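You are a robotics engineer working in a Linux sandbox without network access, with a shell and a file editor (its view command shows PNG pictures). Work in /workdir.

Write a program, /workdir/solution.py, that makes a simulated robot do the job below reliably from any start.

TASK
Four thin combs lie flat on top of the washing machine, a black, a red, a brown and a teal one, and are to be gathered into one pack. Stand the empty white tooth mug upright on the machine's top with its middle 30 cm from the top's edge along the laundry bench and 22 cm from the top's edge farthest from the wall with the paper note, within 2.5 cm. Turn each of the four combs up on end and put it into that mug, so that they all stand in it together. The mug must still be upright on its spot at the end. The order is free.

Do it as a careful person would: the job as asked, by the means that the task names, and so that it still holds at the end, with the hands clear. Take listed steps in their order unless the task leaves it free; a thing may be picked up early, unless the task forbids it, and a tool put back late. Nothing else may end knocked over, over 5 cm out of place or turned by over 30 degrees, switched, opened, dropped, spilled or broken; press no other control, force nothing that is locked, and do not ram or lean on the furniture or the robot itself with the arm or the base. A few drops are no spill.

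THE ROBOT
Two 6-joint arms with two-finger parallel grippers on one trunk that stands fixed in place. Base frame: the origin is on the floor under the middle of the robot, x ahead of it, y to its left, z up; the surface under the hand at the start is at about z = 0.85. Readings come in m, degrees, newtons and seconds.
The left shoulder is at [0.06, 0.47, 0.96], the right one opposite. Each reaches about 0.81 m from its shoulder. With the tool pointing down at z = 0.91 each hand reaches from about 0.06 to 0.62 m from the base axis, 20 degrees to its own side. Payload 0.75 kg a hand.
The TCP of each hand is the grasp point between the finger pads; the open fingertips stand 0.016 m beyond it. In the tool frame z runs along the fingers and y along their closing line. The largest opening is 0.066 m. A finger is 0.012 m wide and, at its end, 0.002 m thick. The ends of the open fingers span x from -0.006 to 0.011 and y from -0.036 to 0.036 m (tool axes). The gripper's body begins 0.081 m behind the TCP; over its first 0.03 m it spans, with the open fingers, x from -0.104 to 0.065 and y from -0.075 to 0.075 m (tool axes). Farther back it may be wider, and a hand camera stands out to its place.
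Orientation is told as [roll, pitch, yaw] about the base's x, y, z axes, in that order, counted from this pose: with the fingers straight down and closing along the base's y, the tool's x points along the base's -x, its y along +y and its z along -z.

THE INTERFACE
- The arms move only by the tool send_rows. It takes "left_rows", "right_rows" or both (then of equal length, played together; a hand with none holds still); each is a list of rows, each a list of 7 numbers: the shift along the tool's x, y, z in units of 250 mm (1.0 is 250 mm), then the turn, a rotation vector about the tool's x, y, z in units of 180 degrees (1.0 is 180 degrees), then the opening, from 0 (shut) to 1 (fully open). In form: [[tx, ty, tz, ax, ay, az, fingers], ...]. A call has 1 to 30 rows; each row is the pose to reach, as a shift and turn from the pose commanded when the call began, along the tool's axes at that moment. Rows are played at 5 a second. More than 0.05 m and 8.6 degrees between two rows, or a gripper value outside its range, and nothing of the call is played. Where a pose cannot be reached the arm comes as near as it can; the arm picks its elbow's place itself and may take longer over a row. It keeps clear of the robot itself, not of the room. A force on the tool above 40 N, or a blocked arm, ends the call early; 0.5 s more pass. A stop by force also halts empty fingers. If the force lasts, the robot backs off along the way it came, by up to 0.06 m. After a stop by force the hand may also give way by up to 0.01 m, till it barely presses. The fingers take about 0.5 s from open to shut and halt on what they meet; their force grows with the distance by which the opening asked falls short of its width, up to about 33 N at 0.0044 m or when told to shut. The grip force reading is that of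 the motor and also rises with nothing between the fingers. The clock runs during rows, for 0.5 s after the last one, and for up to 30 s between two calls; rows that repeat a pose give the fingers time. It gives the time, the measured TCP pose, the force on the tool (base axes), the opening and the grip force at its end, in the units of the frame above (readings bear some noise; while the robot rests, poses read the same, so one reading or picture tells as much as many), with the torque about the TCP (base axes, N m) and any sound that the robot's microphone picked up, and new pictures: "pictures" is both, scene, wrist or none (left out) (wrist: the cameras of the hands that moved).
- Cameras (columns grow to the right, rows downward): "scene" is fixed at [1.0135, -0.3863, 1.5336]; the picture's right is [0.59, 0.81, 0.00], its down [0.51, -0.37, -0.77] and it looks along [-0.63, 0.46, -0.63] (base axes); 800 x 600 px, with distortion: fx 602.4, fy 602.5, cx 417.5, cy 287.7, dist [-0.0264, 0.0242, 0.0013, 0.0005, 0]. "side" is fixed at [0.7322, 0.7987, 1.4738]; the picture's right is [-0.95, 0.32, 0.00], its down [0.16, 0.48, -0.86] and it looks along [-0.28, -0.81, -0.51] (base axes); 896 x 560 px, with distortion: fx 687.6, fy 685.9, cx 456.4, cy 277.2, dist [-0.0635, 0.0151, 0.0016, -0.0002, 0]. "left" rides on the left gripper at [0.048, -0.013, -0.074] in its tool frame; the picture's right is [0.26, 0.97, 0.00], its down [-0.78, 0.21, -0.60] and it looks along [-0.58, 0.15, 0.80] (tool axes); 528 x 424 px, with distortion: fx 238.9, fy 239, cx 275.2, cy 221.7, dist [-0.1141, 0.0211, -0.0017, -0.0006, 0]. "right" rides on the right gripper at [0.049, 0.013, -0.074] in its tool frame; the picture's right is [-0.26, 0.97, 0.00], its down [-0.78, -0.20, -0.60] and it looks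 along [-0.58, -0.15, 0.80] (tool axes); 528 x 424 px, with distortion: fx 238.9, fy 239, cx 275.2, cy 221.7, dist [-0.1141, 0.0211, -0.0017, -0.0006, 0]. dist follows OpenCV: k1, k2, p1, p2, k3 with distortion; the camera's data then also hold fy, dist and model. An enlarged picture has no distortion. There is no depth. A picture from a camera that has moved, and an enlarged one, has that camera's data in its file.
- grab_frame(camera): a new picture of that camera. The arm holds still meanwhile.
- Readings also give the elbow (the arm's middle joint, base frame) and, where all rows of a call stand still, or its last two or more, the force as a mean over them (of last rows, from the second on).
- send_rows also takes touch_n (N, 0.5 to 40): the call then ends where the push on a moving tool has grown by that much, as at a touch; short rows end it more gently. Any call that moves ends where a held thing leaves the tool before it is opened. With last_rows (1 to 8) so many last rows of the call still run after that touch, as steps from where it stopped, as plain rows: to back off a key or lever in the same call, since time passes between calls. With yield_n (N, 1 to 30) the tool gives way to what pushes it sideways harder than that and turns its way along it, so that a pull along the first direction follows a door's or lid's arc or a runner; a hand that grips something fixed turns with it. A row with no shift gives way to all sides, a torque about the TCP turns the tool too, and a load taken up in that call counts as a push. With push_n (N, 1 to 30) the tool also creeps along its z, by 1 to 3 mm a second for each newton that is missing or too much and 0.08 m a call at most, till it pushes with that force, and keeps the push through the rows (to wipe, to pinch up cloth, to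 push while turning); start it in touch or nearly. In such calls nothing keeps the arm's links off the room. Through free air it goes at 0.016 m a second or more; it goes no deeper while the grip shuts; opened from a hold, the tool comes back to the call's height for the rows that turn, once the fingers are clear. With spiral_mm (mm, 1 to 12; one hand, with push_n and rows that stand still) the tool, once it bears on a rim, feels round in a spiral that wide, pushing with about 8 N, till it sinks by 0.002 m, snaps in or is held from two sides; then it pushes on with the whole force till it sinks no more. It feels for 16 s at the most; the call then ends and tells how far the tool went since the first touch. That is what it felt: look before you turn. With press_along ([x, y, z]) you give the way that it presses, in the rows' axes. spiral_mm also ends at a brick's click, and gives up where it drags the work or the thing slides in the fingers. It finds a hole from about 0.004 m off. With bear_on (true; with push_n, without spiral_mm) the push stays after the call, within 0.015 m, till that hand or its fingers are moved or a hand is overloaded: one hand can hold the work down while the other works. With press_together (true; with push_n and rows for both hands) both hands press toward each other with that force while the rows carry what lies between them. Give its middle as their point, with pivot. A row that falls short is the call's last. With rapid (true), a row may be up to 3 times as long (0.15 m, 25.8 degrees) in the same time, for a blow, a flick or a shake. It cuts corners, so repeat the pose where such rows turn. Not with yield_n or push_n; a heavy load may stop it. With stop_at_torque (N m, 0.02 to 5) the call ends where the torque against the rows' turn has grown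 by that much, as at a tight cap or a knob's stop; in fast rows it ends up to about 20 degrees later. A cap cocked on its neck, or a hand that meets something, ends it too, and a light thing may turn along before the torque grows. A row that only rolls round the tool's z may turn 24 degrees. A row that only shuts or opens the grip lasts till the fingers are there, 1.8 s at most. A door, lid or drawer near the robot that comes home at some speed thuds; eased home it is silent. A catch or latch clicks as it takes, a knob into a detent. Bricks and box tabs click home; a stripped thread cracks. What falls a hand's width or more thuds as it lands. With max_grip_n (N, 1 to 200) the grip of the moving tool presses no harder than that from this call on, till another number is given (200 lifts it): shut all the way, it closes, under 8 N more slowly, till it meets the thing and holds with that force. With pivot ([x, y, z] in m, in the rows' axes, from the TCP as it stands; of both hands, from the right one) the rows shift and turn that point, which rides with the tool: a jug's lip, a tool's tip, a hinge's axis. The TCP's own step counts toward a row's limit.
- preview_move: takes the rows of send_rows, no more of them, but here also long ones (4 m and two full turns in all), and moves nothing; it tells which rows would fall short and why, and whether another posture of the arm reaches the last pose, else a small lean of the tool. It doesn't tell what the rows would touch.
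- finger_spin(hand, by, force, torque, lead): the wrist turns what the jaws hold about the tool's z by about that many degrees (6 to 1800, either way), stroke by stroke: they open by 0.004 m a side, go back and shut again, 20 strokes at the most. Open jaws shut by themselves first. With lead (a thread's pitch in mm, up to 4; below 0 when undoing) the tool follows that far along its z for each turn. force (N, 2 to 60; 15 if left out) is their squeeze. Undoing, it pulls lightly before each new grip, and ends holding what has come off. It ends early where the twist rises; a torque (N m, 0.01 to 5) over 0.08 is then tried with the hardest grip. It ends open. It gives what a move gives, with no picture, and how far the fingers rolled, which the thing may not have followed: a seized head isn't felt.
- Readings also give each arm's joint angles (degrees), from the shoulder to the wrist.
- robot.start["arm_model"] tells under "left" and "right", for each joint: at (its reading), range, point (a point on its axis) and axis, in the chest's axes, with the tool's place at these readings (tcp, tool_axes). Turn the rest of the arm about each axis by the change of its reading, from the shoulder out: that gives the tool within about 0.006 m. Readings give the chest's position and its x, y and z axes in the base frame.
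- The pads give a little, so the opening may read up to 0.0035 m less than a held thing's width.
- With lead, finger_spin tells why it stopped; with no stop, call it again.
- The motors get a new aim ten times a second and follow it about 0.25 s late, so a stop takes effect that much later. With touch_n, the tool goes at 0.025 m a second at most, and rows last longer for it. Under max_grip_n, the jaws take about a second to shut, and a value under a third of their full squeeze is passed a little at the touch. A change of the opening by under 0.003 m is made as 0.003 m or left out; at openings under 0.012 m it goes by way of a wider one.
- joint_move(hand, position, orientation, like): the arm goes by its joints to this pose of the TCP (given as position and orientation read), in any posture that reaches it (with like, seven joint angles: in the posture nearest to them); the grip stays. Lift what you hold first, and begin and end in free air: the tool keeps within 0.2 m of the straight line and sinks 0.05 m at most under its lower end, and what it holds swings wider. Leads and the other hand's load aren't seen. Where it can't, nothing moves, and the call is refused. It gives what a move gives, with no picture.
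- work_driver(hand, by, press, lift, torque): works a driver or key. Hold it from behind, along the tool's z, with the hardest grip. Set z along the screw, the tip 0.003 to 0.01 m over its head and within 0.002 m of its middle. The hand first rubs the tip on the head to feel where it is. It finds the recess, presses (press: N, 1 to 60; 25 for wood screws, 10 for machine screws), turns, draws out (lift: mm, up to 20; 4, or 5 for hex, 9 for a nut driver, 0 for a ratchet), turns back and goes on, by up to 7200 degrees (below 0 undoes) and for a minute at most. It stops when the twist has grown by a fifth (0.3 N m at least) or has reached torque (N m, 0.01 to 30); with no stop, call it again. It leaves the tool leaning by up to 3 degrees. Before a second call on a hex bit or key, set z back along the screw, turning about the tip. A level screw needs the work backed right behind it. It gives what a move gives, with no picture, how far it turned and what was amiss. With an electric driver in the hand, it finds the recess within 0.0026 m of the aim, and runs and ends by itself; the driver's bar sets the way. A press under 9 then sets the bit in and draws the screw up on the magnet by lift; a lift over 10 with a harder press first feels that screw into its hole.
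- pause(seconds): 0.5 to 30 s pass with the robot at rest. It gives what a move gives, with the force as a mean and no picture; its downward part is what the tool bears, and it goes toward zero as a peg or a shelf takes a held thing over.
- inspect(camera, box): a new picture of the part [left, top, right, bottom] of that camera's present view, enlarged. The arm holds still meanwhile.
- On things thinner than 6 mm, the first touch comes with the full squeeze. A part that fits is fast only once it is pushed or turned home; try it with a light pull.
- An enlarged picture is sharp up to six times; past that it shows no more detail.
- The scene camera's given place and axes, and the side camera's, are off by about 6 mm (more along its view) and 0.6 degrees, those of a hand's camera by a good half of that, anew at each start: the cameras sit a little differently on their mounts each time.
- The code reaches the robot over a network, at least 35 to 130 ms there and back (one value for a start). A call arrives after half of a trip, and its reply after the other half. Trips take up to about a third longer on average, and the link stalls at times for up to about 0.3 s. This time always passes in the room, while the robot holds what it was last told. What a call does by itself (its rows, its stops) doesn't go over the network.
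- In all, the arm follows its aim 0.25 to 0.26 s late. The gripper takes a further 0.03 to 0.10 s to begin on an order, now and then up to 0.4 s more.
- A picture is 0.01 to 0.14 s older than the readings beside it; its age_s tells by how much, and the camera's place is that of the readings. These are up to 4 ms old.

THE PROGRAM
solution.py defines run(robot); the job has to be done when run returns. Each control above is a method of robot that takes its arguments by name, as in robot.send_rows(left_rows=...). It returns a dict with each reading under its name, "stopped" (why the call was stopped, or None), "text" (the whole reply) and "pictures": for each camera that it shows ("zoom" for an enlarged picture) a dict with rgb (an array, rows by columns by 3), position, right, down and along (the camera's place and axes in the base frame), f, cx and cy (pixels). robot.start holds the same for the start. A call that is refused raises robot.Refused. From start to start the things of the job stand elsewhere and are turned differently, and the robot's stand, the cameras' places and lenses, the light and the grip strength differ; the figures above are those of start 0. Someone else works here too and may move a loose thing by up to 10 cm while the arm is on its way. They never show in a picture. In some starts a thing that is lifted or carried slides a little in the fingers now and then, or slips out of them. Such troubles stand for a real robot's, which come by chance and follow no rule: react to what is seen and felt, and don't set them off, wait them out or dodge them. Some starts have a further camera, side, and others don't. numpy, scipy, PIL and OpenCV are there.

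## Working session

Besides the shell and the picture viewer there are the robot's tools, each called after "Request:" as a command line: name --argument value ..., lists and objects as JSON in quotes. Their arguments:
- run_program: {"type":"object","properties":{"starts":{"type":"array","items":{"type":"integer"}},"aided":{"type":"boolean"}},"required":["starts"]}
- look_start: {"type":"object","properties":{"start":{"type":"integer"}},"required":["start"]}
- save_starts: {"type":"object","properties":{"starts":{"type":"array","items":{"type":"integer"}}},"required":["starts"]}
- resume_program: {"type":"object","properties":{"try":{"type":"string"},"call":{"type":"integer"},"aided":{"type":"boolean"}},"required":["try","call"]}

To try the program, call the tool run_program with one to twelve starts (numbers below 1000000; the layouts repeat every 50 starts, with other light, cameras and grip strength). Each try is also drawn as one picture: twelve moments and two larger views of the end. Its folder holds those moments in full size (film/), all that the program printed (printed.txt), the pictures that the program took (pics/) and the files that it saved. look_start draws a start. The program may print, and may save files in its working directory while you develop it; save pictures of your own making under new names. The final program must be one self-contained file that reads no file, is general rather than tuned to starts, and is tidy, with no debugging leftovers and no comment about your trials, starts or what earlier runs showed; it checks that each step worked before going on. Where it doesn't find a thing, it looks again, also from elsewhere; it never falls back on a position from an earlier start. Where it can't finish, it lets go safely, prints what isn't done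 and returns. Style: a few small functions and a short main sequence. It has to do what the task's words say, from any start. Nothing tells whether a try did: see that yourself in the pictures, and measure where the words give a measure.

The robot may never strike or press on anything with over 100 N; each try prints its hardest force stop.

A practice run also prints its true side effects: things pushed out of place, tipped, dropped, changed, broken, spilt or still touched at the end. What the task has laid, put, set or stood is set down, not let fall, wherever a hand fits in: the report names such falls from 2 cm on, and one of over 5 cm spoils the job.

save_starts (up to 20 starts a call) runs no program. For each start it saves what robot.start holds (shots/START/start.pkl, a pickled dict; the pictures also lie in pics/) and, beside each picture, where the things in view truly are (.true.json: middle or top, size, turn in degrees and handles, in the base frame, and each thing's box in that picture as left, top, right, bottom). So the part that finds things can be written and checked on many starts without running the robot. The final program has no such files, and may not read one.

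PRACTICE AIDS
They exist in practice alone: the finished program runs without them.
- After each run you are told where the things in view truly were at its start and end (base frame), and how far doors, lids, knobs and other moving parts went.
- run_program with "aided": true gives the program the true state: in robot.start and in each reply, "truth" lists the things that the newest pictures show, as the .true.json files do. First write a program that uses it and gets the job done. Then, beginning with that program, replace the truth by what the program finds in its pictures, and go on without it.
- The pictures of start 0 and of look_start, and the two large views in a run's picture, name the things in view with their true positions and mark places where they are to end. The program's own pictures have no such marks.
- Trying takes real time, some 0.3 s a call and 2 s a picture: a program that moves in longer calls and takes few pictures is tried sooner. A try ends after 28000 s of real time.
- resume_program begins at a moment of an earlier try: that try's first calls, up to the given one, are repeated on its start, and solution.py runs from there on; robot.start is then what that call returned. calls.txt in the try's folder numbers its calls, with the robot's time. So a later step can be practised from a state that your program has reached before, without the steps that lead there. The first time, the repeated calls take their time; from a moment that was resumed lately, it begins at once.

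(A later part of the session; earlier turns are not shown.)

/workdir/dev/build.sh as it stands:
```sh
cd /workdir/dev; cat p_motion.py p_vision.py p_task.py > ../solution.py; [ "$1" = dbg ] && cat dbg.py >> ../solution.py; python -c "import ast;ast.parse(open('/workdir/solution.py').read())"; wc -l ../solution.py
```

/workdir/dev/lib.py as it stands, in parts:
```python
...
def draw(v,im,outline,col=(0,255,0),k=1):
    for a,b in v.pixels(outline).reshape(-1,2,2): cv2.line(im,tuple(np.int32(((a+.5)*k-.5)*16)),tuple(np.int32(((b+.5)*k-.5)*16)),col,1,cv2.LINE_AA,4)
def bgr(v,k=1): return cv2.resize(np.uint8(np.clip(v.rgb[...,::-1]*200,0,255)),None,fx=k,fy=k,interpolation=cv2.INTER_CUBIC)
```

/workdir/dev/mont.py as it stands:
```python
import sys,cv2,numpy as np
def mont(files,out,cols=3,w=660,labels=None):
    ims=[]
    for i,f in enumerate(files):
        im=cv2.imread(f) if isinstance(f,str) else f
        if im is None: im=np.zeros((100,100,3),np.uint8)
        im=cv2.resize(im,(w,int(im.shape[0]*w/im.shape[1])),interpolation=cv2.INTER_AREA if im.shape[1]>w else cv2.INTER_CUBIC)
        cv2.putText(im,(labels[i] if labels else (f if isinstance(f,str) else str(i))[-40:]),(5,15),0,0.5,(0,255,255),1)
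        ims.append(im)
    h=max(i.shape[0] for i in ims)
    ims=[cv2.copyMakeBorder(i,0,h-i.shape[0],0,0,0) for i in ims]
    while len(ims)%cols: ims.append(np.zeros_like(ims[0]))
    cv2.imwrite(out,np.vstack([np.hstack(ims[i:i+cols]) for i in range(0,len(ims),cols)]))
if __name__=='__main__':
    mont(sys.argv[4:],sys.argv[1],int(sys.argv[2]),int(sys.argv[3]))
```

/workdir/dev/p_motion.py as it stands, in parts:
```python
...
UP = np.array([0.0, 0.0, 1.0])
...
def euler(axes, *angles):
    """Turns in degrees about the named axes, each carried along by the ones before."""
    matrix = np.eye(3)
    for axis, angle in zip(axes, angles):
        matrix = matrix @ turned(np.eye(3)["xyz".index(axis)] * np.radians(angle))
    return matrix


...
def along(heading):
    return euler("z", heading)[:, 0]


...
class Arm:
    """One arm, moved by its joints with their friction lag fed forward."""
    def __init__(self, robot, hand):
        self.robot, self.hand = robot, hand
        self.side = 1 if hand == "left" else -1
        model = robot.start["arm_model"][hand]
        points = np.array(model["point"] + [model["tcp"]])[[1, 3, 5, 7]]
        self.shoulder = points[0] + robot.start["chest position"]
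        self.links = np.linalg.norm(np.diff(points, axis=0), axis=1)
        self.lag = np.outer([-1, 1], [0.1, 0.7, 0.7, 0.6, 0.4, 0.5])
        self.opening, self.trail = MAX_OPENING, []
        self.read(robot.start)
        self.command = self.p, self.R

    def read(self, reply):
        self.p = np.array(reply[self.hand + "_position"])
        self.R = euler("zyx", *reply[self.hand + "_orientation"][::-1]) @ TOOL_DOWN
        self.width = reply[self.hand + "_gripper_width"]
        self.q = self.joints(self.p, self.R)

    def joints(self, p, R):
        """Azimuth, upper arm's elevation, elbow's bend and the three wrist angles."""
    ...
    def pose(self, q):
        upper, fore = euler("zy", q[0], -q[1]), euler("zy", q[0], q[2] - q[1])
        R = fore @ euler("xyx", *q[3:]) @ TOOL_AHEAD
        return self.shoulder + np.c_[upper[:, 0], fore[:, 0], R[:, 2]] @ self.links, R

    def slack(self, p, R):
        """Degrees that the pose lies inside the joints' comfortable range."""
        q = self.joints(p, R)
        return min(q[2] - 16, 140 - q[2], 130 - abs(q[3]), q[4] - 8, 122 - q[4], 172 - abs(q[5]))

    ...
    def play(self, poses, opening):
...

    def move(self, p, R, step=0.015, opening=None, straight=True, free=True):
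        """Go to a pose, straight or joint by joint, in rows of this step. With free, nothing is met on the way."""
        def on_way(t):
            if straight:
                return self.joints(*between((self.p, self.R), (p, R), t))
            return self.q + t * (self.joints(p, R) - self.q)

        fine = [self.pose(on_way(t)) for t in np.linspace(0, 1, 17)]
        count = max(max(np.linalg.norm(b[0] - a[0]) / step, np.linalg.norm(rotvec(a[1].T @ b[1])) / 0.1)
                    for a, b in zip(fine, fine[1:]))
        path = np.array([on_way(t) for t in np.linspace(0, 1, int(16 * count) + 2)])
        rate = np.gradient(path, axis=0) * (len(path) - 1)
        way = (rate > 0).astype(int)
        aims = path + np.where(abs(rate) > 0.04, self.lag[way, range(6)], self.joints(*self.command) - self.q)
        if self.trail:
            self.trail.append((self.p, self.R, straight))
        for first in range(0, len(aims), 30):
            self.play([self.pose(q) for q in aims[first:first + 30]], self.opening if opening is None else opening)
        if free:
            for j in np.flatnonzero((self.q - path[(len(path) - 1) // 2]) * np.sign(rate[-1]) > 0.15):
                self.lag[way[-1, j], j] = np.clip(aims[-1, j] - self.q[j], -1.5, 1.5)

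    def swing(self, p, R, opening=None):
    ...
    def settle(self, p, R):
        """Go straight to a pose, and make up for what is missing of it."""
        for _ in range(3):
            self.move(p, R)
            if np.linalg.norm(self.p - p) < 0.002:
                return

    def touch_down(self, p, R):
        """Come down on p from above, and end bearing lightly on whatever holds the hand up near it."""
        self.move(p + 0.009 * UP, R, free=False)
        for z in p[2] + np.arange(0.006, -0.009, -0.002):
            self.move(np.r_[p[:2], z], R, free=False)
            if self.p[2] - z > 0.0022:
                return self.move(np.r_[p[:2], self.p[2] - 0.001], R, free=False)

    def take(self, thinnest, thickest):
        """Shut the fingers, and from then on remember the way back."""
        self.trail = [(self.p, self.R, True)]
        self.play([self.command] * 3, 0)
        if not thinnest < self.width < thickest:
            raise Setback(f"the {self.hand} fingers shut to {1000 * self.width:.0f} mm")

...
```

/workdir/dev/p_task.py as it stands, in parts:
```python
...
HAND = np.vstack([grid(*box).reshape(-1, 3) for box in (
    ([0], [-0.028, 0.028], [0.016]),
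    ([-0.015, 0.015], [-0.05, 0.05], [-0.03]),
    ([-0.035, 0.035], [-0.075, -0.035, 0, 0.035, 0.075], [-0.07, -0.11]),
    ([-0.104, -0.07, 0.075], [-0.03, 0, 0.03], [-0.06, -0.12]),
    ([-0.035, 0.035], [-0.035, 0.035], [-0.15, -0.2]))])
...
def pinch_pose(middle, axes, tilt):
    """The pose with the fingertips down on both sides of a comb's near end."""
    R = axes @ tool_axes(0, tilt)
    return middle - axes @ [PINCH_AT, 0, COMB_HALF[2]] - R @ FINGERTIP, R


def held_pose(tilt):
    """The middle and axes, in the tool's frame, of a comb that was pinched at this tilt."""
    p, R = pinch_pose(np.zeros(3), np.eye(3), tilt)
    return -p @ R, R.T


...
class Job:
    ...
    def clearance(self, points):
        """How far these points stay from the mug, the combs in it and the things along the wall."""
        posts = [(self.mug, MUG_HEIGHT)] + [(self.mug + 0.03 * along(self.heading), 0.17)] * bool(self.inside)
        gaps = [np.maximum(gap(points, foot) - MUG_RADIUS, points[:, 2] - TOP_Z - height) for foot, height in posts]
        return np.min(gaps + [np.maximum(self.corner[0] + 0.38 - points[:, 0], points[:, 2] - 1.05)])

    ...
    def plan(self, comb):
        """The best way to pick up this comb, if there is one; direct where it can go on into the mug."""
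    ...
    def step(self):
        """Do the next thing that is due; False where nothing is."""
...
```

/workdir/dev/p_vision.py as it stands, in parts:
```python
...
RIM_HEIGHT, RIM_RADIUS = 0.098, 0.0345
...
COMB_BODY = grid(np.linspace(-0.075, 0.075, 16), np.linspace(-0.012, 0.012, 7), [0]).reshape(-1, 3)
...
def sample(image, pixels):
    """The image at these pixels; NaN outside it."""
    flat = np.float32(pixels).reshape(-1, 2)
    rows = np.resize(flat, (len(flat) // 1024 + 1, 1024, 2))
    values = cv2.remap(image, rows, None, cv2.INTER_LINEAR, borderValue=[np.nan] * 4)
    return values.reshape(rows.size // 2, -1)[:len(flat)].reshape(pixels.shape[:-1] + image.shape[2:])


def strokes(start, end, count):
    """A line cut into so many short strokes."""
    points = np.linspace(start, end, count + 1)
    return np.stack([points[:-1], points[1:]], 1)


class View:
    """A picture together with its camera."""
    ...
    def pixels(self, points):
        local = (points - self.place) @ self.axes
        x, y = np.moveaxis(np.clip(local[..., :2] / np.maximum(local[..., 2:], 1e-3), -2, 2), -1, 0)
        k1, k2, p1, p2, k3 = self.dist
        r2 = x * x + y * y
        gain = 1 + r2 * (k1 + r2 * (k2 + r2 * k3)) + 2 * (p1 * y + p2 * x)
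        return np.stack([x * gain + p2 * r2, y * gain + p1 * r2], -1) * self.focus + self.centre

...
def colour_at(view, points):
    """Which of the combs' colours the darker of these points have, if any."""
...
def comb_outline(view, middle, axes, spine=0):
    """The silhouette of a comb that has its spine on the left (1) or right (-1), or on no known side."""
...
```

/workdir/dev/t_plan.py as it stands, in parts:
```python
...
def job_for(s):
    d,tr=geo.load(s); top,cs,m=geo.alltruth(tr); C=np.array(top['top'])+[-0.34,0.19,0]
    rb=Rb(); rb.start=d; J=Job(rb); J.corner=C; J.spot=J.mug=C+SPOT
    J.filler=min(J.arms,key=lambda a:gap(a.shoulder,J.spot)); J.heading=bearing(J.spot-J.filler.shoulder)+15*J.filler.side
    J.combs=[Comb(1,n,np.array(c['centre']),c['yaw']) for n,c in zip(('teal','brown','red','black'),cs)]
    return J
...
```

View /workdir/view/a.png

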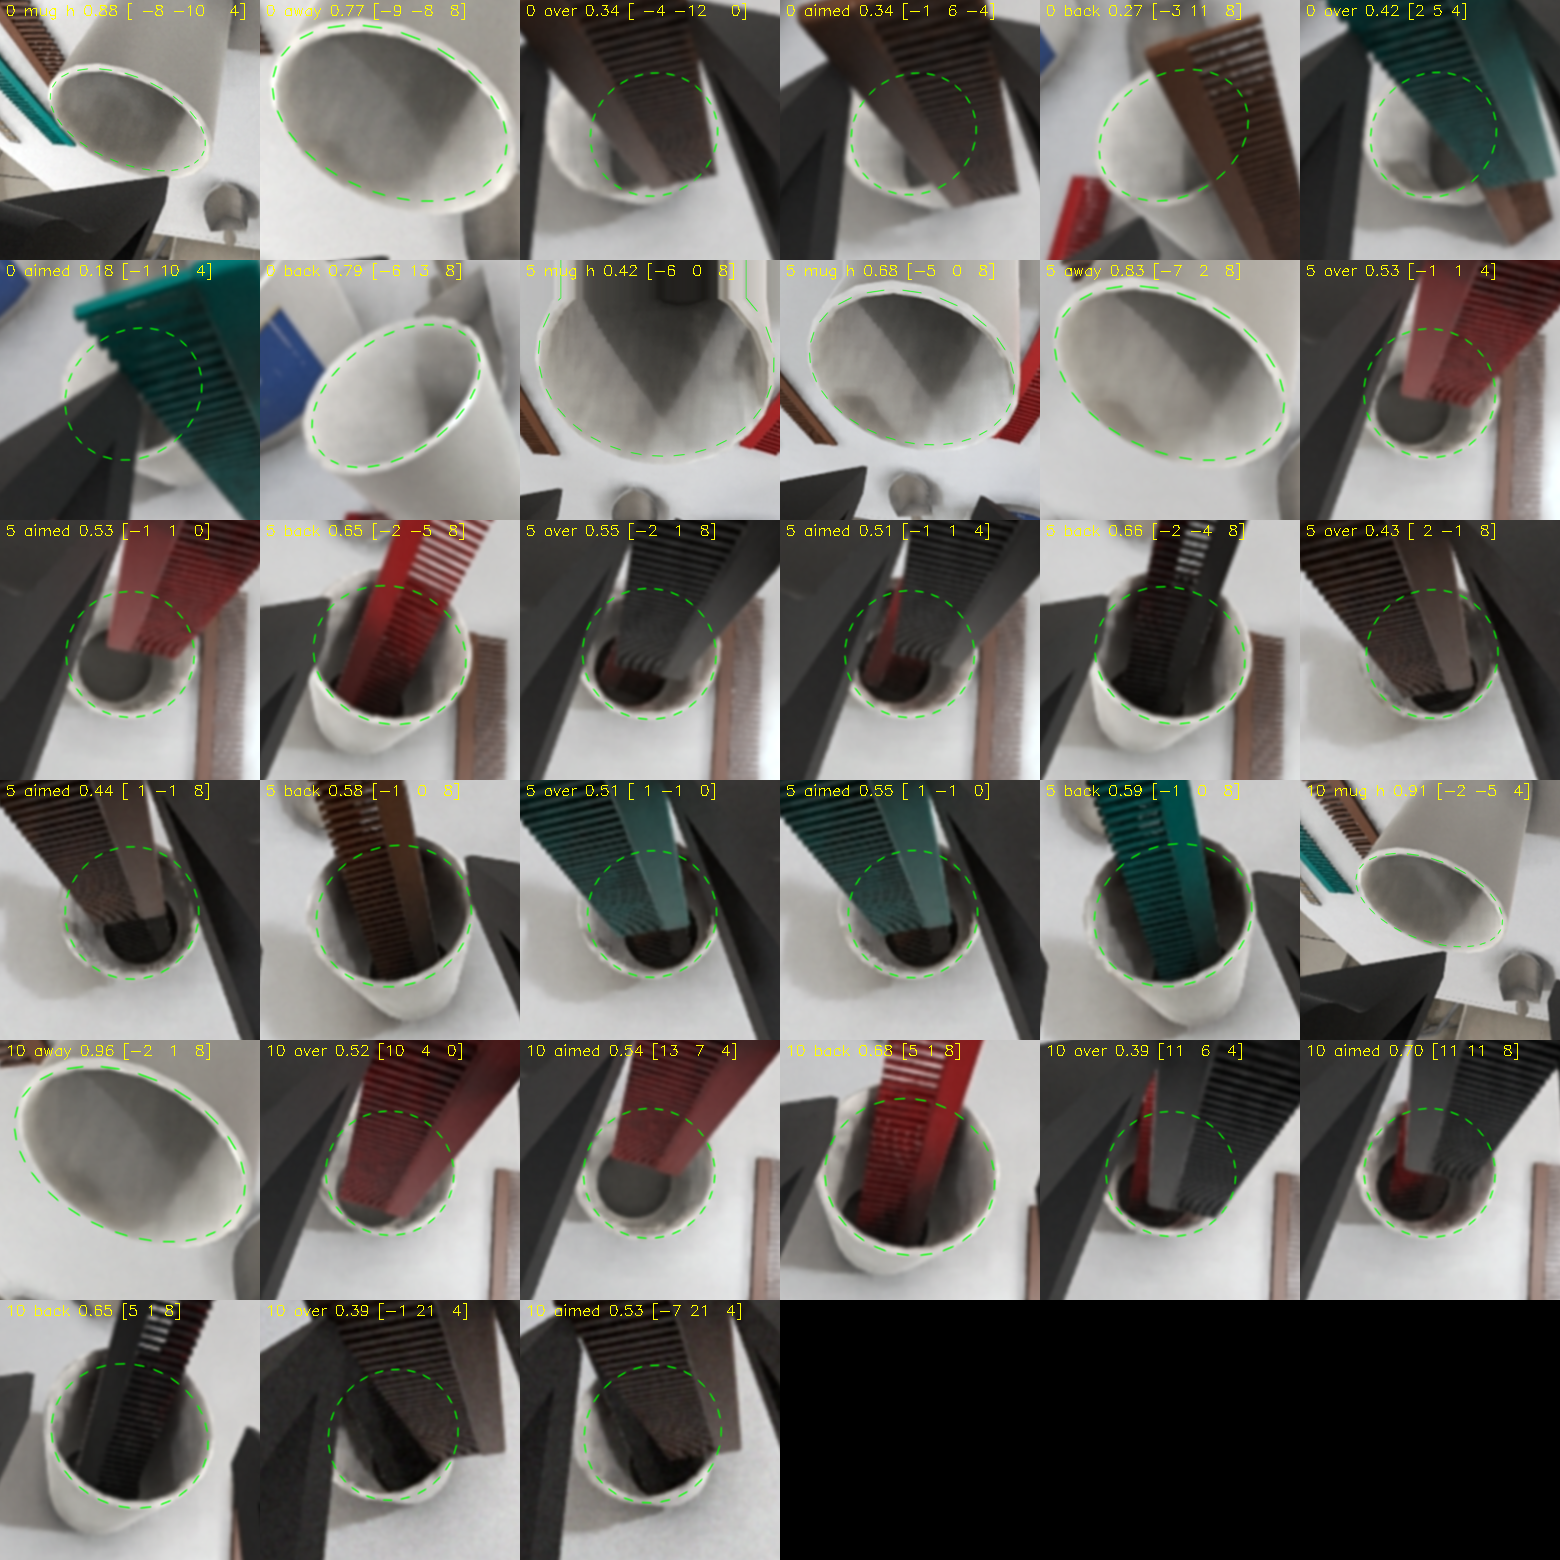

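```bash
cd /workdir/dev; cat > plot.py <<'E'
import numpy as np, cv2
def scatter(pts,title,ylim=None,xlim=None,W=300,H=240):
    "pts: (x,y,colour,marker)"
    im=np.full((H,W,3),255,np.uint8); P=np.array([p[:2] for p in pts]) if pts else np.zeros((1,2))
    x0,x1=xlim or (P[:,0].min(),P[:,0].max()+1e-6); y0,y1=ylim or (P[:,1].min(),P[:,1].max()+1e-6)
    f=lambda x,y:(int(30+(x-x0)/(x1-x0)*(W-40)),int(H-18-(y-y0)/(y1-y0)*(H-34)))
    for y in np.linspace(y0,y1,7): cv2.line(im,f(x0,y),f(x1,y),(220,220,220)); cv2.putText(im,'%.1f'%y,(0,f(x0,y)[1]+3),0,0.33,(0,0,0))
    for x in np.linspace(x0,x1,5): cv2.line(im,f(x,y0),f(x,y1),(220,220,220)); cv2.putText(im,'%.2f'%x,(f(x,y0)[0]-16,H-4),0,0.33,(0,0,0))
    for x,y,c,m in pts: cv2.circle(im,f(x,y),2,c,-1) if m=='o' else cv2.drawMarker(im,f(x,y),c,cv2.MARKER_TILTED_CROSS,5)
    cv2.putText(im,title,(34,11),0,0.4,(0,0,0)); return im
E
cat > t_lag2.py <<'E'
from lib import *
from plot import scatter
runs=sys.argv[1:]
class Rb: pass
rb=Rb(); rb.start=geo.load(0)[0]; A={h:Arm(rb,h) for h in('left','right')}
print(A['left'].links); rows=[]
for i,d in enumerate(runs):
    P=[[] for j in range(6)]
    for e in pickle.load(open(d+'/moves.pkl','rb')):
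        if 'touch' in e['tag'] or 'take' in e['tag'] or 'release' in e['tag'] or len(e['aims'])<3: continue
        a=A[e['hand']]; q=e['q']; p,R=a.pose(q); out=along(q[0])
        w=(p-R[:,2]*a.links[2]-a.shoulder)@out; el=a.links[0]*np.cos(np.radians(q[1])); c=w+0.08*R[:,2]@out
        load=[c,c,c-el,q[4],R[:,2]@out,q[5]]
        dq=q-e['q0']; last=e['aims'][-1]-e['aims'][-2]
        for j in range(6):
            if abs(dq[j])>0.6 and dq[j]*last[j]>0 and abs(last[j])>0.1: P[j].append((load[j],e['aims'][-1,j]-q[j],(0,0,255) if dq[j]>0 else (255,0,0),'o' if e['hand']=='left' else 'x'))
    rows.append(np.hstack([scatter(P[j],f'{d[-7:]} j{j}',(-1.5,3) if j==1 else (-1.5,1.5)) for j in range(6)]))
cv2.imwrite('../view/a.png',np.vstack(rows))
E
python t_lag2.py ../runs/010_start*
```

```text
[0.306 0.3   0.2  ]
```

View /workdir/view/a.png

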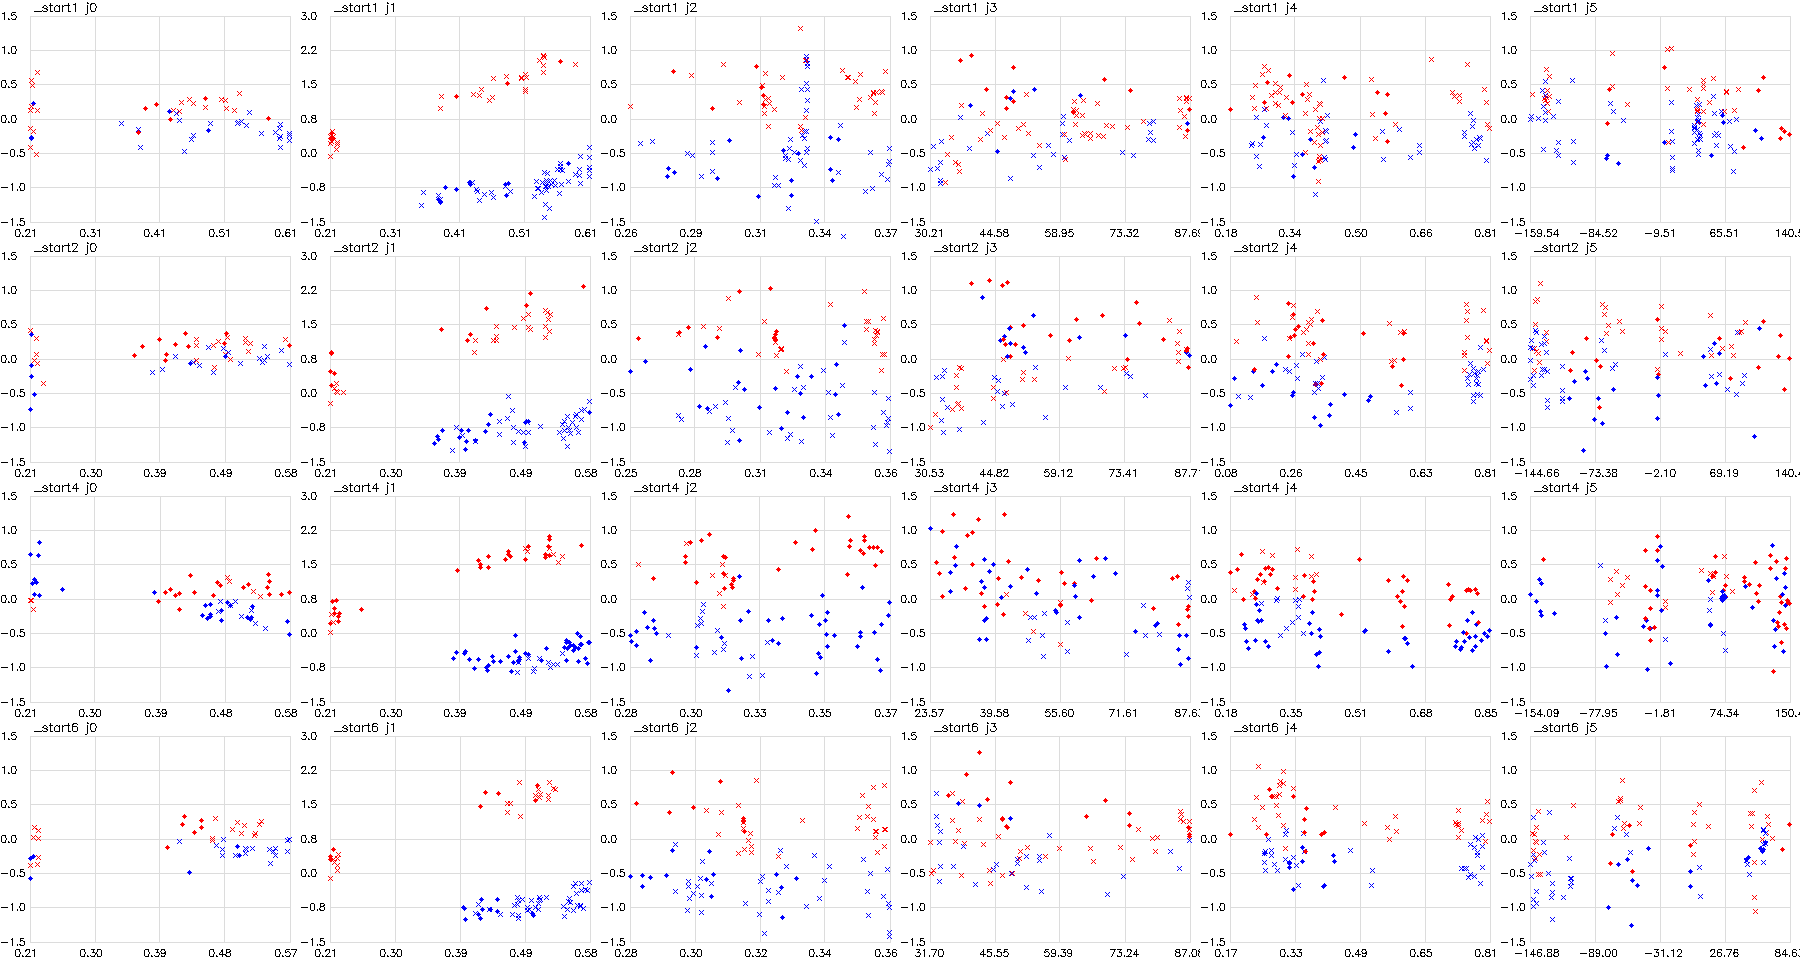

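```bash
cd /workdir/dev; cat > t_lag3.py <<'E'
from lib import *
import glob
class Rb: pass
rb=Rb(); rb.start=geo.load(0)[0]; A={h:Arm(rb,h) for h in('left','right')}
D=[[] for j in range(6)]
runs=sys.argv[1:]
def levers(a,q):
    p,R=a.pose(q); up,fo=euler('zy',q[0],-q[1]),euler('zy',q[0],q[2]-q[1])
    el=a.shoulder+up[:,0]*a.links[0]; wr=el+fo[:,0]*a.links[1]; c=wr+0.1*R[:,2]
    ax=[UP,-up[:,1],up[:,1],fo[:,0],(fo@euler('x',q[3]))[:,1],R[:,2]]; pt=[a.shoulder,a.shoulder,el,wr,wr,wr]
    return np.array([np.cross(c-b,UP)@x for x,b in zip(ax,pt)])
for i,d in enumerate(runs):
    for e in pickle.load(open(d+'/moves.pkl','rb')):
        if 'touch' in e['tag'] or 'take' in e['tag'] or 'release' in e['tag'] or len(e['aims'])<2: continue
        a=A[e['hand']]; q=e['q']; L=levers(a,q); dq=q-e['q0']; last=e['aims'][-1]-e['aims'][-2]
        for j in range(6):
            if abs(dq[j])>0.6 and dq[j]*last[j]>0 and abs(last[j])>0.1: D[j].append((e['aims'][-1,j]-q[j],L[j],np.sign(dq[j]),last[j],2*i+(e['hand']=='left'),q[j]))
for j in range(6):
    y,L,s,v,g,q=np.array(D[j]).T
    for name,X in (('1 L s s|L|',np.c_[s*0+1,L,s,s*abs(L)]),('+v',np.c_[s*0+1,L,s,s*abs(L),v]),('L s',np.c_[L,s])):
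        c=np.linalg.lstsq(X,y,rcond=None)[0]; r=y-X@c
        m=np.array([r[g==k].mean() if (g==k).any() else 0 for k in range(2*len(runs))])
        print(j,len(y),name,c.round(2),'rms %.2f'%r.std(),'per arm',m.round(1) if name!='+v' else '')
    X=np.c_[s*0+1,L,s,s*abs(L)]; r=y-X@np.linalg.lstsq(X,y,rcond=None)[0]
    print('   lag-1 corr %.2f'%np.corrcoef(r[1:],r[:-1])[0,1],' resid by speed',[round(r[(abs(v)>=a)&(abs(v)<b)].std(),2) for a,b in((0,.5),(.5,1.5),(1.5,9))])
E
python t_lag3.py ../runs/010_start*
```

```text
0 230 1 L s s|L| [0.   0.   0.12 0.  ] rms 0.21 per arm [-0.  -0.   0.1  0.  -0.1  0.1 -0.1 -0.1]
0 230 +v [0.   0.   0.1  0.   0.02] rms 0.21 per arm 
0 230 L s [0.   0.12] rms 0.21 per arm [-0.  -0.   0.1  0.  -0.1  0.1 -0.1 -0.1]
   lag-1 corr 0.05  resid by speed [np.float64(0.21), np.float64(0.22), np.float64(0.18)]
1 384 1 L s s|L| [-1.17  3.33  0.44  1.43] rms 0.23 per arm [-0.1  0.  -0.1  0.1 -0.   0.2 -0.   0. ]
1 384 +v [-1.24  3.48  0.31  1.58  0.04] rms 0.22 per arm 
1 384 L s [0.75 0.98] rms 0.41 per arm [-0.1 -0.2 -0.2 -0.1 -0.1  0.1 -0.1 -0.1]
   lag-1 corr 0.33  resid by speed [np.float64(0.22), np.float64(0.2), np.float64(0.23)]
2 419 1 L s s|L| [-0.17 -0.25  0.24  0.77] rms 0.39 per arm [ 0.1 -0.1 -0.1  0.1 -0.   0.2 -0.2  0. ]
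2 419 +v [-0.32 -0.73  0.16  0.73  0.04] rms 0.38 per arm 
2 419 L s [0.26 0.49] rms 0.39 per arm [ 0.1 -0.1 -0.1  0.1 -0.   0.2 -0.2  0. ]
   lag-1 corr 0.19  resid by speed [np.float64(0.3), np.float64(0.32), np.float64(0.45)]
3 376 1 L s s|L| [-0.01  6.52  0.14  0.41] rms 0.39 per arm [-0.1  0.1 -0.3  0.2 -0.2  0.1 -0.   0.3]
3 376 +v [-0.01  6.46  0.13  0.31  0.01] rms 0.39 per arm 
3 376 L s [6.61 0.15] rms 0.39 per arm [-0.1  0.1 -0.3  0.2 -0.2  0.1 -0.   0.3]
   lag-1 corr 0.49  resid by speed [np.float64(0.41), np.float64(0.38), np.float64(0.4)]
4 439 1 L s s|L| [ 0.01  2.02  0.36 -1.57] rms 0.30 per arm [-0.   0.   0.1 -0.1  0.1 -0.1  0.1 -0. ]
4 439 +v [-0.01  1.84  0.25 -0.85  0.06] rms 0.29 per arm 
4 439 L s [1.83 0.31] rms 0.30 per arm [-0.   0.   0.1 -0.1  0.1 -0.1  0.1 -0. ]
   lag-1 corr 0.20  resid by speed [np.float64(0.23), np.float64(0.3), np.float64(0.32)]
5 463 1 L s s|L| [-0.02  0.    0.2   0.  ] rms 0.38 per arm [ 0.1 -0.1  0.2 -0.2  0.   0.  -0.1 -0.3]
5 463 +v [-0.01 -0.    0.12  0.    0.03] rms 0.38 per arm 
5 463 L s [-0.   0.2] rms 0.38 per arm [ 0.1 -0.1  0.1 -0.2  0.  -0.  -0.1 -0.3]
   lag-1 corr 0.25  resid by speed [np.float64(0.42), np.float64(0.35), np.float64(0.39)]
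```

```bash
cd /workdir/dev; cat > show.py <<'E'
from lib import *
def entry(e):
    cam,p=list(e['r']['pictures'].items())[0]; p=dict(p,rgb=cv2.imdecode(p['rgb'],1)); J=e['job']
    return View(p,J['spot']) if J and J['spot'] is not None and cam in('left','right') else View(p)
def overlay(e,k=1):
    v=entry(e); im=bgr(v,k)
    if 'fit' in e:
        m,a,pv,sp,out=e['fit']; draw(v,im,comb_outline(v,m,a)[::2],(255,0,255),k); draw(v,im,comb_outline(v,*out[:2])[::2],(0,255,0),k)
    if 'rim' in e:
        a=np.radians(strokes(0,360,48))[::2]; draw(v,im,e['rim'][2][0]+np.stack([np.cos(a)*RIM_RADIUS,np.sin(a)*RIM_RADIUS,a*0+RIM_HEIGHT],-1),(0,255,0),k)
    return im
def logof(d): return pickle.load(open(f'/workdir/runs/{d}/log.pkl','rb'))
if __name__=='__main__':
    ims=[];labs=[]
    for a in sys.argv[1:]:
        d,idx=a.split(':'); L=logof(d)
        for i in idx.split(','): ims.append(overlay(L[int(i)],2)); labs.append(f'{d} {i} {L[int(i)]["tag"][:20]}')
    mont(ims,'/workdir/view/a.png',min(len(ims),3),600 if len(ims)>2 else 800,labs)
E
grep 'share 0.62' ../runs/010_start2/printed.txt; n=$(grep 'share 0.62' ../runs/010_start2/printed.txt | awk '{print $NF}'); python show.py 010_start2:$((n-1)),$n,$((n+4))
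cat > t_back.py <<'E'
from show import *
ims=[];labs=[]
for d in sys.argv[1:]:
    seen=set()
    for i,e in enumerate(logof(d)):
        if e['tag'].startswith('look<stand_comb') and 'rim' not in e:
            v=entry(e); J=e['job']; new=list(e['inside']-seen); seen|=e['inside']; foot=J['mug']+J['bias']
            im=bgr(v); pts=foot+np.array([[0.025+0.3*(z-0.098),y,z] for z in np.linspace(0.08,0.15,8) for y in np.linspace(-0.012,0.012,5)])@euler('z',J['heading']).T
            for u in v.pixels(pts): cv2.circle(im,tuple(np.int32(u)),1,(0,255,0),-1)
            c=v.pixels(foot+UP*0.125+0.02*along(J['heading'])); ims.append(cv2.getRectSubPix(im,(240,280),tuple(map(float,c)))); labs.append(f'{d[-7:]} {new}')
mont(ims,'/workdir/view/b.png',8,210,labs)
E
python t_back.py 009_start0 010_start1 010_start2 010_start4 010_start6
```

```text
  fit pinch<relay share 0.62 shift [-26.1  -9.8 -14.6] rot [-2.  17.9 -0.6] pic 26
```

View /workdir/view/a.png

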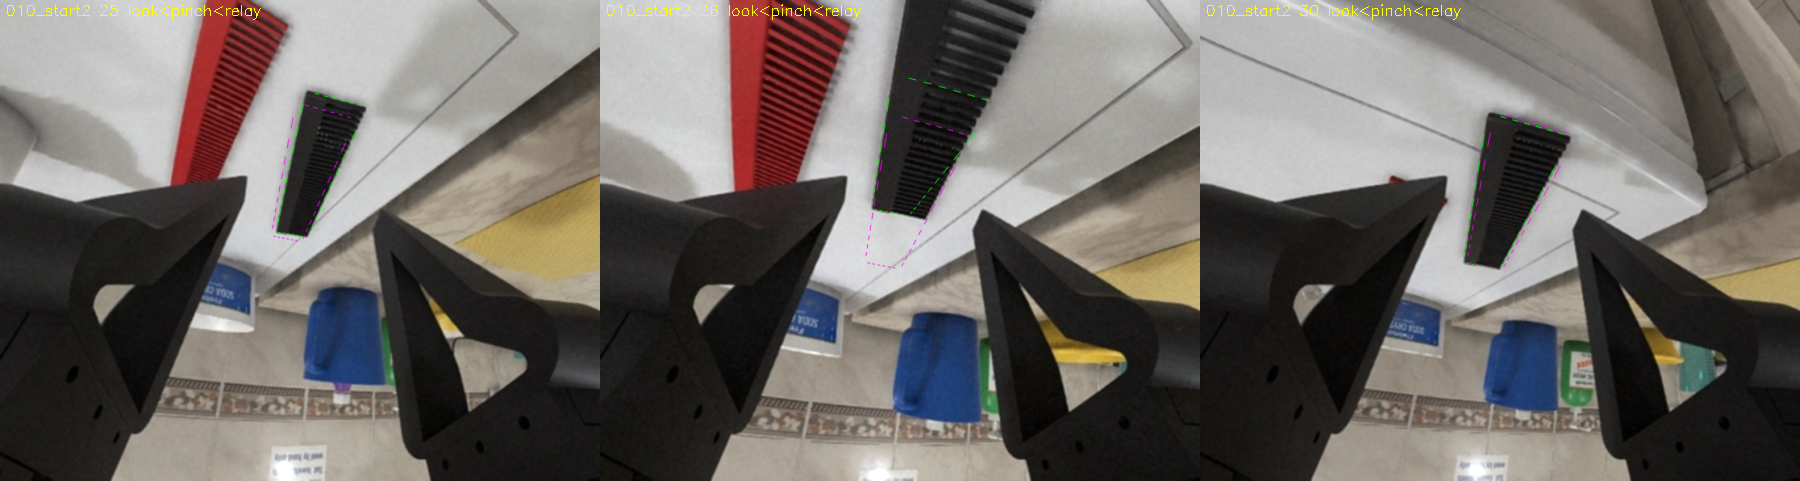

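View /workdir/view/b.png

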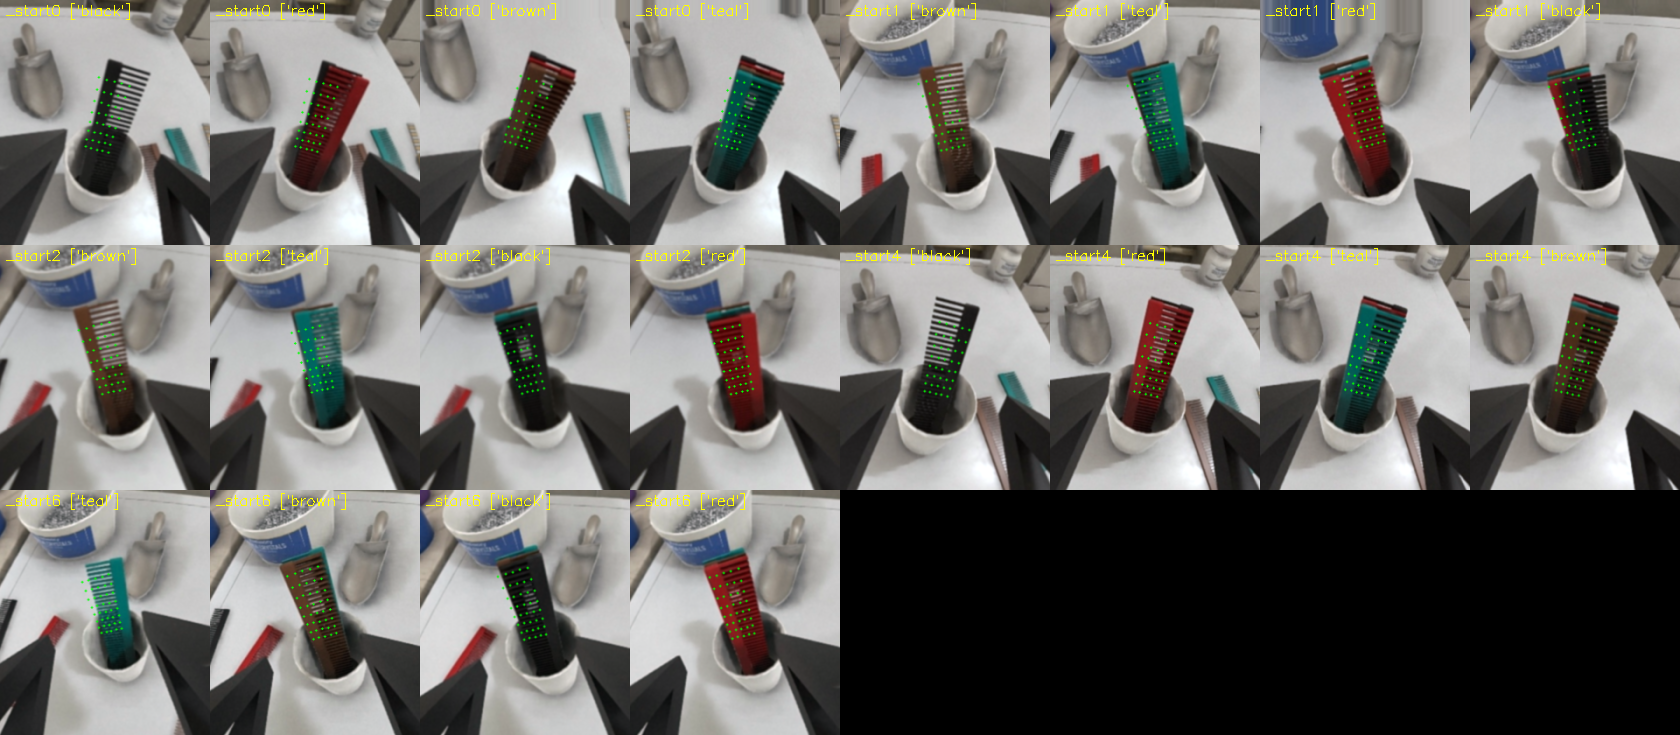

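```bash
cd /workdir/dev; cat >> t_lag3.py <<'E'
print()
for j in range(6):
    y,L,s,v,g,q=np.array(D[j]).T
    X=np.c_[s*0+1,L,s,s*abs(L)] if j==1 else np.c_[s*0+1,s]; r=y-X@np.linalg.lstsq(X,y,rcond=None)[0]
    out=f'j{j} rms {r.std():.2f} '
    I,K=np.triu_indices(len(y),1); ok=g[I]==g[K]; I,K=I[ok],K[ok]; d=abs(q[I]-q[K])
    for same in (1,-1):
        out+=' | '
        for a,b in((0,.3),(.3,1),(1,2),(2,4),(4,8),(8,16),(16,99)):
            m=(s[I]*s[K]==same)&(d>=a)&(d<b); out+=' %.2f'%np.corrcoef(r[I[m]],r[K[m]])[0,1] if m.sum()>15 else '  -- '
    print(out)
E
python t_lag3.py ../runs/010_start* | tail -6
python - <<'E'
import re,glob,numpy as np
# contact height against the height expected from the wrist picture
for f in sorted(glob.glob('/workdir/runs/01[0]*/printed.txt'))+['/workdir/runs/009_start0/printed.txt']:
    L=open(f).read().split('\n'); out=[]
    for i,l in enumerate(L):
        if l.startswith('  take') and 'touch_down<pinch' in L[i-1]:
            k=i-1
            while 'touch_down' in L[k]: k-=1
            g=lambda l:[np.array(x.split(),float) for x in re.findall(r'\[([-\d. ]+)\]',l)[:2]]
            p,e=g(L[k+1]); exp=p[2]-e[2]/1000-0.009; out.append(round((g(L[i-1])[0][2]-exp)*1000,1))
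    print(f[14:24],out)
E
```

```text
j0 rms 0.21  |  0.63 0.10 0.04 0.34 0.24 -0.01 -0.33 |  -0.09 -0.11 0.04 -0.01 0.17 -0.01 -0.08
j1 rms 0.23  |  0.38 0.34 0.27 0.41 0.27 0.22 0.24 |  0.02 0.08 0.09 0.22 0.26 0.22 0.23
j2 rms 0.39  |  0.42 0.25 0.24 0.24 0.02 0.11 0.05 |  0.36 0.03 0.06 0.22 0.14 0.11 0.06
j3 rms 0.45  |  0.51 0.45 0.46 0.37 0.44 0.41 0.17 |  0.66 0.51 0.58 0.50 0.38 0.36 0.23
j4 rms 0.30  |  0.39 0.23 0.41 0.20 0.17 0.18 0.03 |  0.18 0.09 0.29 0.22 0.22 0.05 0.04
j5 rms 0.38  |  0.36 0.28 0.19 0.27 0.23 0.09 0.05 |  0.56 0.14 0.23 0.26 0.18 0.03 0.04
010_start1 [np.float64(-0.4), np.float64(-0.7), np.float64(-0.3), np.float64(-0.3), np.float64(-0.4)]
010_start2 [np.float64(2.9), np.float64(1.9), np.float64(5.2), np.float64(1.1), np.float64(4.6), np.float64(1.9)]
010_start4 [np.float64(-2.7), np.float64(-2.0), np.float64(2.3), np.float64(-1.1), np.float64(0.9), np.float64(-0.7)]
010_start6 [np.float64(-0.6), np.float64(-0.5), np.float64(1.0), np.float64(0.0), np.float64(0.6), np.float64(0.3)]
009_start0 [np.float64(6.7), np.float64(4.9), np.float64(5.3), np.float64(4.9), np.float64(5.5)]
```

```bash
cd /workdir/dev; python - <<'E'
s=open('p_motion.py').read()
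s=s.replace('''        self.lag = np.outer([-1, 1], [0.1, 0.7, 0.7, 0.6, 0.4, 0.5])
''','''        self.lag = np.array([[-0.12, -1.6, -0.57, -0.15, -0.35, -0.2], [0.12, -0.73, 0.41, 0.15, 0.25, 0.2]])
''')
s=s.replace('''        way = (rate > 0).astype(int)
        aims = path + np.where(abs(rate) > 0.04, self.lag[way, range(6)], self.joints(*self.command) - self.q)
''','''        way = (rate > 0).astype(int)
        lag = self.lag[way, range(6)] + [self.sag(q, rising) for q, rising in zip(path, way[:, 1])]
        aims = path + np.where(abs(rate) > 0.04, lag, self.joints(*self.command) - self.q)
''')
s=s.replace('''        if free:
            for j in np.flatnonzero((self.q - path[(len(path) - 1) // 2]) * np.sign(rate[-1]) > 0.15):
                self.lag[way[-1, j], j] = np.clip(aims[-1, j] - self.q[j], -1.5, 1.5)
''','''        self.lag[way[-1], range(6)] += 0.25 * np.clip(path[-1] - self.q, -0.8, 0.8) * (abs(rate[-1]) > 0.5)
''')
s=s.replace('''    def move(self, p, R, step=0.015, opening=None, straight=True, free=True):
        """Go to a pose, straight or joint by joint, in rows of this step. With free, nothing is met on the way."""''','''    def sag(self, q, rising):
        """The part of the joints' lag that grows with the weight on the shoulder and on the forearm's roll."""
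        p, R = self.pose(q)
        weight = p - 0.1 * R[:, 2] - self.shoulder
        twist = np.cross(R[:, 2], UP) @ euler("zy", q[0], q[2] - q[1])[:, 0]
        return np.array([0, weight @ along(q[0]) * (4.8 if rising else 1.9), 0, 0.66 * twist, 0, 0])

    def move(self, p, R, step=0.015, opening=None, straight=True):
        """Go to a pose, straight or joint by joint, in rows of this step."""''')
a=s.index('    def touch_down('); b=s.index('    def take(')
s=s[:a]+'''    def touch_down(self, p, R):
        """Come down on p from above, and end bearing lightly on whatever holds the hand up near it."""
        self.move(p + 0.011 * UP, R)
        heights = [np.inf, np.inf, self.p[2]]
        while heights[-3] - heights[-1] > 0.0014 and heights[-1] > p[2] - 0.008:
            self.play([(self.command[0] - 0.0025 * UP, self.command[1])], self.opening)
            heights.append(self.p[2])
        self.play([(self.command[0] + 0.003 * UP, self.command[1])], self.opening)

'''+s[b:]
s=s.replace(', free=False','')
s=s.replace("            if np.linalg.norm(self.p - p) < 0.002:","            if np.linalg.norm(self.p - p) < 0.003:")
open('p_motion.py','w').write(s)
E
cat > t_stuck.py <<'E'
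from t_plan import *
for s in map(int,sys.argv[1:]):
    J=job_for(s); print(s,J.filler.hand,J.spot,play(J))
    for c in J.combs:
        p=J.plan(c); print('  ',c.colour,c.middle-J.spot,c.heading,p and (p.arm.hand,p.heading,p.tilt,round(p.merit,1),p.direct))
        if p:
            P,R=pinch_pose(c.middle,euler('z',p.heading),p.tilt); m,ax=held_pose(p.tilt); shape=np.vstack([HAND, m + 1.2 * COMB_BODY @ ax.T])
            print('   start clearance',J.clearance(P+0.035*UP+shape@R.T),'slack',[round(p.arm.slack(P+0.035*UP-b*along(p.heading),R)) for b in(0,.04,.08,.12)],p.arm.joints(P,R))
E
python t_stuck.py 3 26 28
```

```text
3 right [ 0.53 -0.05  0.85] (False, " teal30(31) brown30(31) l>black30(19)[-0.14,0.00,-90] black30(31) STUCK [('red', True)]")
   red [-0.055  0.122  0.002] 147.0 ('left', 327.0, 25, 19.1, False)
   start clearance 0.013945665213878355 slack [32, 28, 26, 24] [-47.259  53.448  85.145  10.605  34.442 -21.748]
26 left [0.58 0.05 0.85] (False, " black30(31) r>teal30(19)[-0.17,-0.03,90] teal30(31) red40(18) STUCK [('brown', True)]")
   brown [-0.011 -0.077  0.002] -177.0 ('right', 3.0, 55, 11.9, False)
   start clearance 0.012830357942754438 slack [39, 40, 43, 45] [ 56.897  33.559  63.647 -68.981  45.155  99.599]
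28 left [0.53 0.   0.85] (False, " black30(31) red30(31) r>teal30(19)[-0.17,0.00,90] teal30(31) STUCK [('brown', True)]")
   brown [-0.037 -0.092  0.002] 11.0 ('right', 11.0, 35, 17.9, False)
   start clearance 0.013692733982787267 slack [31, 31, 32, 33] [ 52.723  52.244  87.131 -41.791  34.946  72.373]
```

```bash
cd /workdir/dev; grep -n "true" ../runs/010_start2/printed.txt | sed -n '5,6p' | cut -c1-330; cat > t_col.py <<'E'
from show import *
for d in sys.argv[1:]:
    seen=set()
    for i,e in enumerate(logof(d)):
        if e['tag'].startswith('look<stand_comb') and 'rim' not in e:
            v=entry(e); J=e['job']; new=list(e['inside']-seen); seen|=e['inside']; foot=J['mug']+J['bias']
            if not new: continue
            pts=foot+np.array([[0.02+0.3*(z-0.098),y,z] for z in np.linspace(0.08,0.14,25) for y in np.linspace(-0.012,0.012,9)])@euler('z',J['heading']).T
            c=sample(v.rgb,v.pixels(pts)); c=c[c.min(1)<0.4]; m=np.median(c,0)
            print(d[-7:],new[0].ljust(6),len(c),m,'r/g %.2f r/b %.2f'%(m[0]/m[1],m[0]/m[2]),colour_at(v,pts))
E
python t_col.py 009_start0 010_start1 010_start2 010_start4 010_start6 | sort -k2,2
```

```text
119:   true [' mug [0.531, -0.004, 0.899] y-15 t0 f0.85', 'comb [0.472, 0.148, 0.852] y175 t0 f0.85', 'comb [0.494, 0.228, 0.852] y-166 t0 f0.85', 'comb [0.544, 0.002, 0.932] y25 t68 f0.854', 'comb [0.548, 0.005, 0.932] y28 t68 f0.854']
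131:   true [' mug [0.531, -0.004, 0.899] y-15 t0 f0.85', 'comb [0.399, 0.206, 0.852] y-166 t0 f0.85', 'comb [0.472, 0.148, 0.852] y175 t0 f0.85', 'comb [0.544, 0.002, 0.932] y25 t68 f0.854', 'comb [0.548, 0.005, 0.932] y28 t68 f0.854']
_start0 black  185 [0.153 0.149 0.148] r/g 1.02 r/b 1.03 black
_start1 black  219 [0.145 0.13  0.127] r/g 1.11 r/b 1.14 brown
_start2 black  217 [0.094 0.1   0.094] r/g 0.94 r/b 1.00 black
_start4 black  202 [0.141 0.132 0.128] r/g 1.06 r/b 1.10 black
_start6 black  195 [0.1   0.099 0.099] r/g 1.01 r/b 1.01 black
_start0 brown  219 [0.28  0.198 0.135] r/g 1.42 r/b 2.07 brown
_start1 brown  187 [0.403 0.273 0.187] r/g 1.48 r/b 2.15 brown
_start2 brown  183 [0.359 0.229 0.161] r/g 1.56 r/b 2.22 brown
_start4 brown  221 [0.284 0.185 0.134] r/g 1.53 r/b 2.12 brown
_start6 brown  214 [0.353 0.243 0.178] r/g 1.45 r/b 1.99 brown
_start0 red    199 [0.315 0.108 0.106] r/g 2.92 r/b 2.96 brown
_start1 red    225 [0.476 0.107 0.11 ] r/g 4.43 r/b 4.32 red
_start2 red    225 [0.461 0.082 0.079] r/g 5.63 r/b 5.83 red
_start4 red    214 [0.431 0.125 0.128] r/g 3.45 r/b 3.37 red
_start6 red    220 [0.537 0.132 0.137] r/g 4.08 r/b 3.92 red
_start0 teal   214 [0.058 0.339 0.329] r/g 0.17 r/b 0.18 teal
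_start1 teal   203 [0.086 0.346 0.34 ] r/g 0.25 r/b 0.25 teal
_start2 teal   192 [0.037 0.433 0.415] r/g 0.09 r/b 0.09 teal
_start4 teal   221 [0.064 0.338 0.328] r/g 0.19 r/b 0.20 teal
_start6 teal   164 [0.123 0.408 0.397] r/g 0.30 r/b 0.31 teal
```

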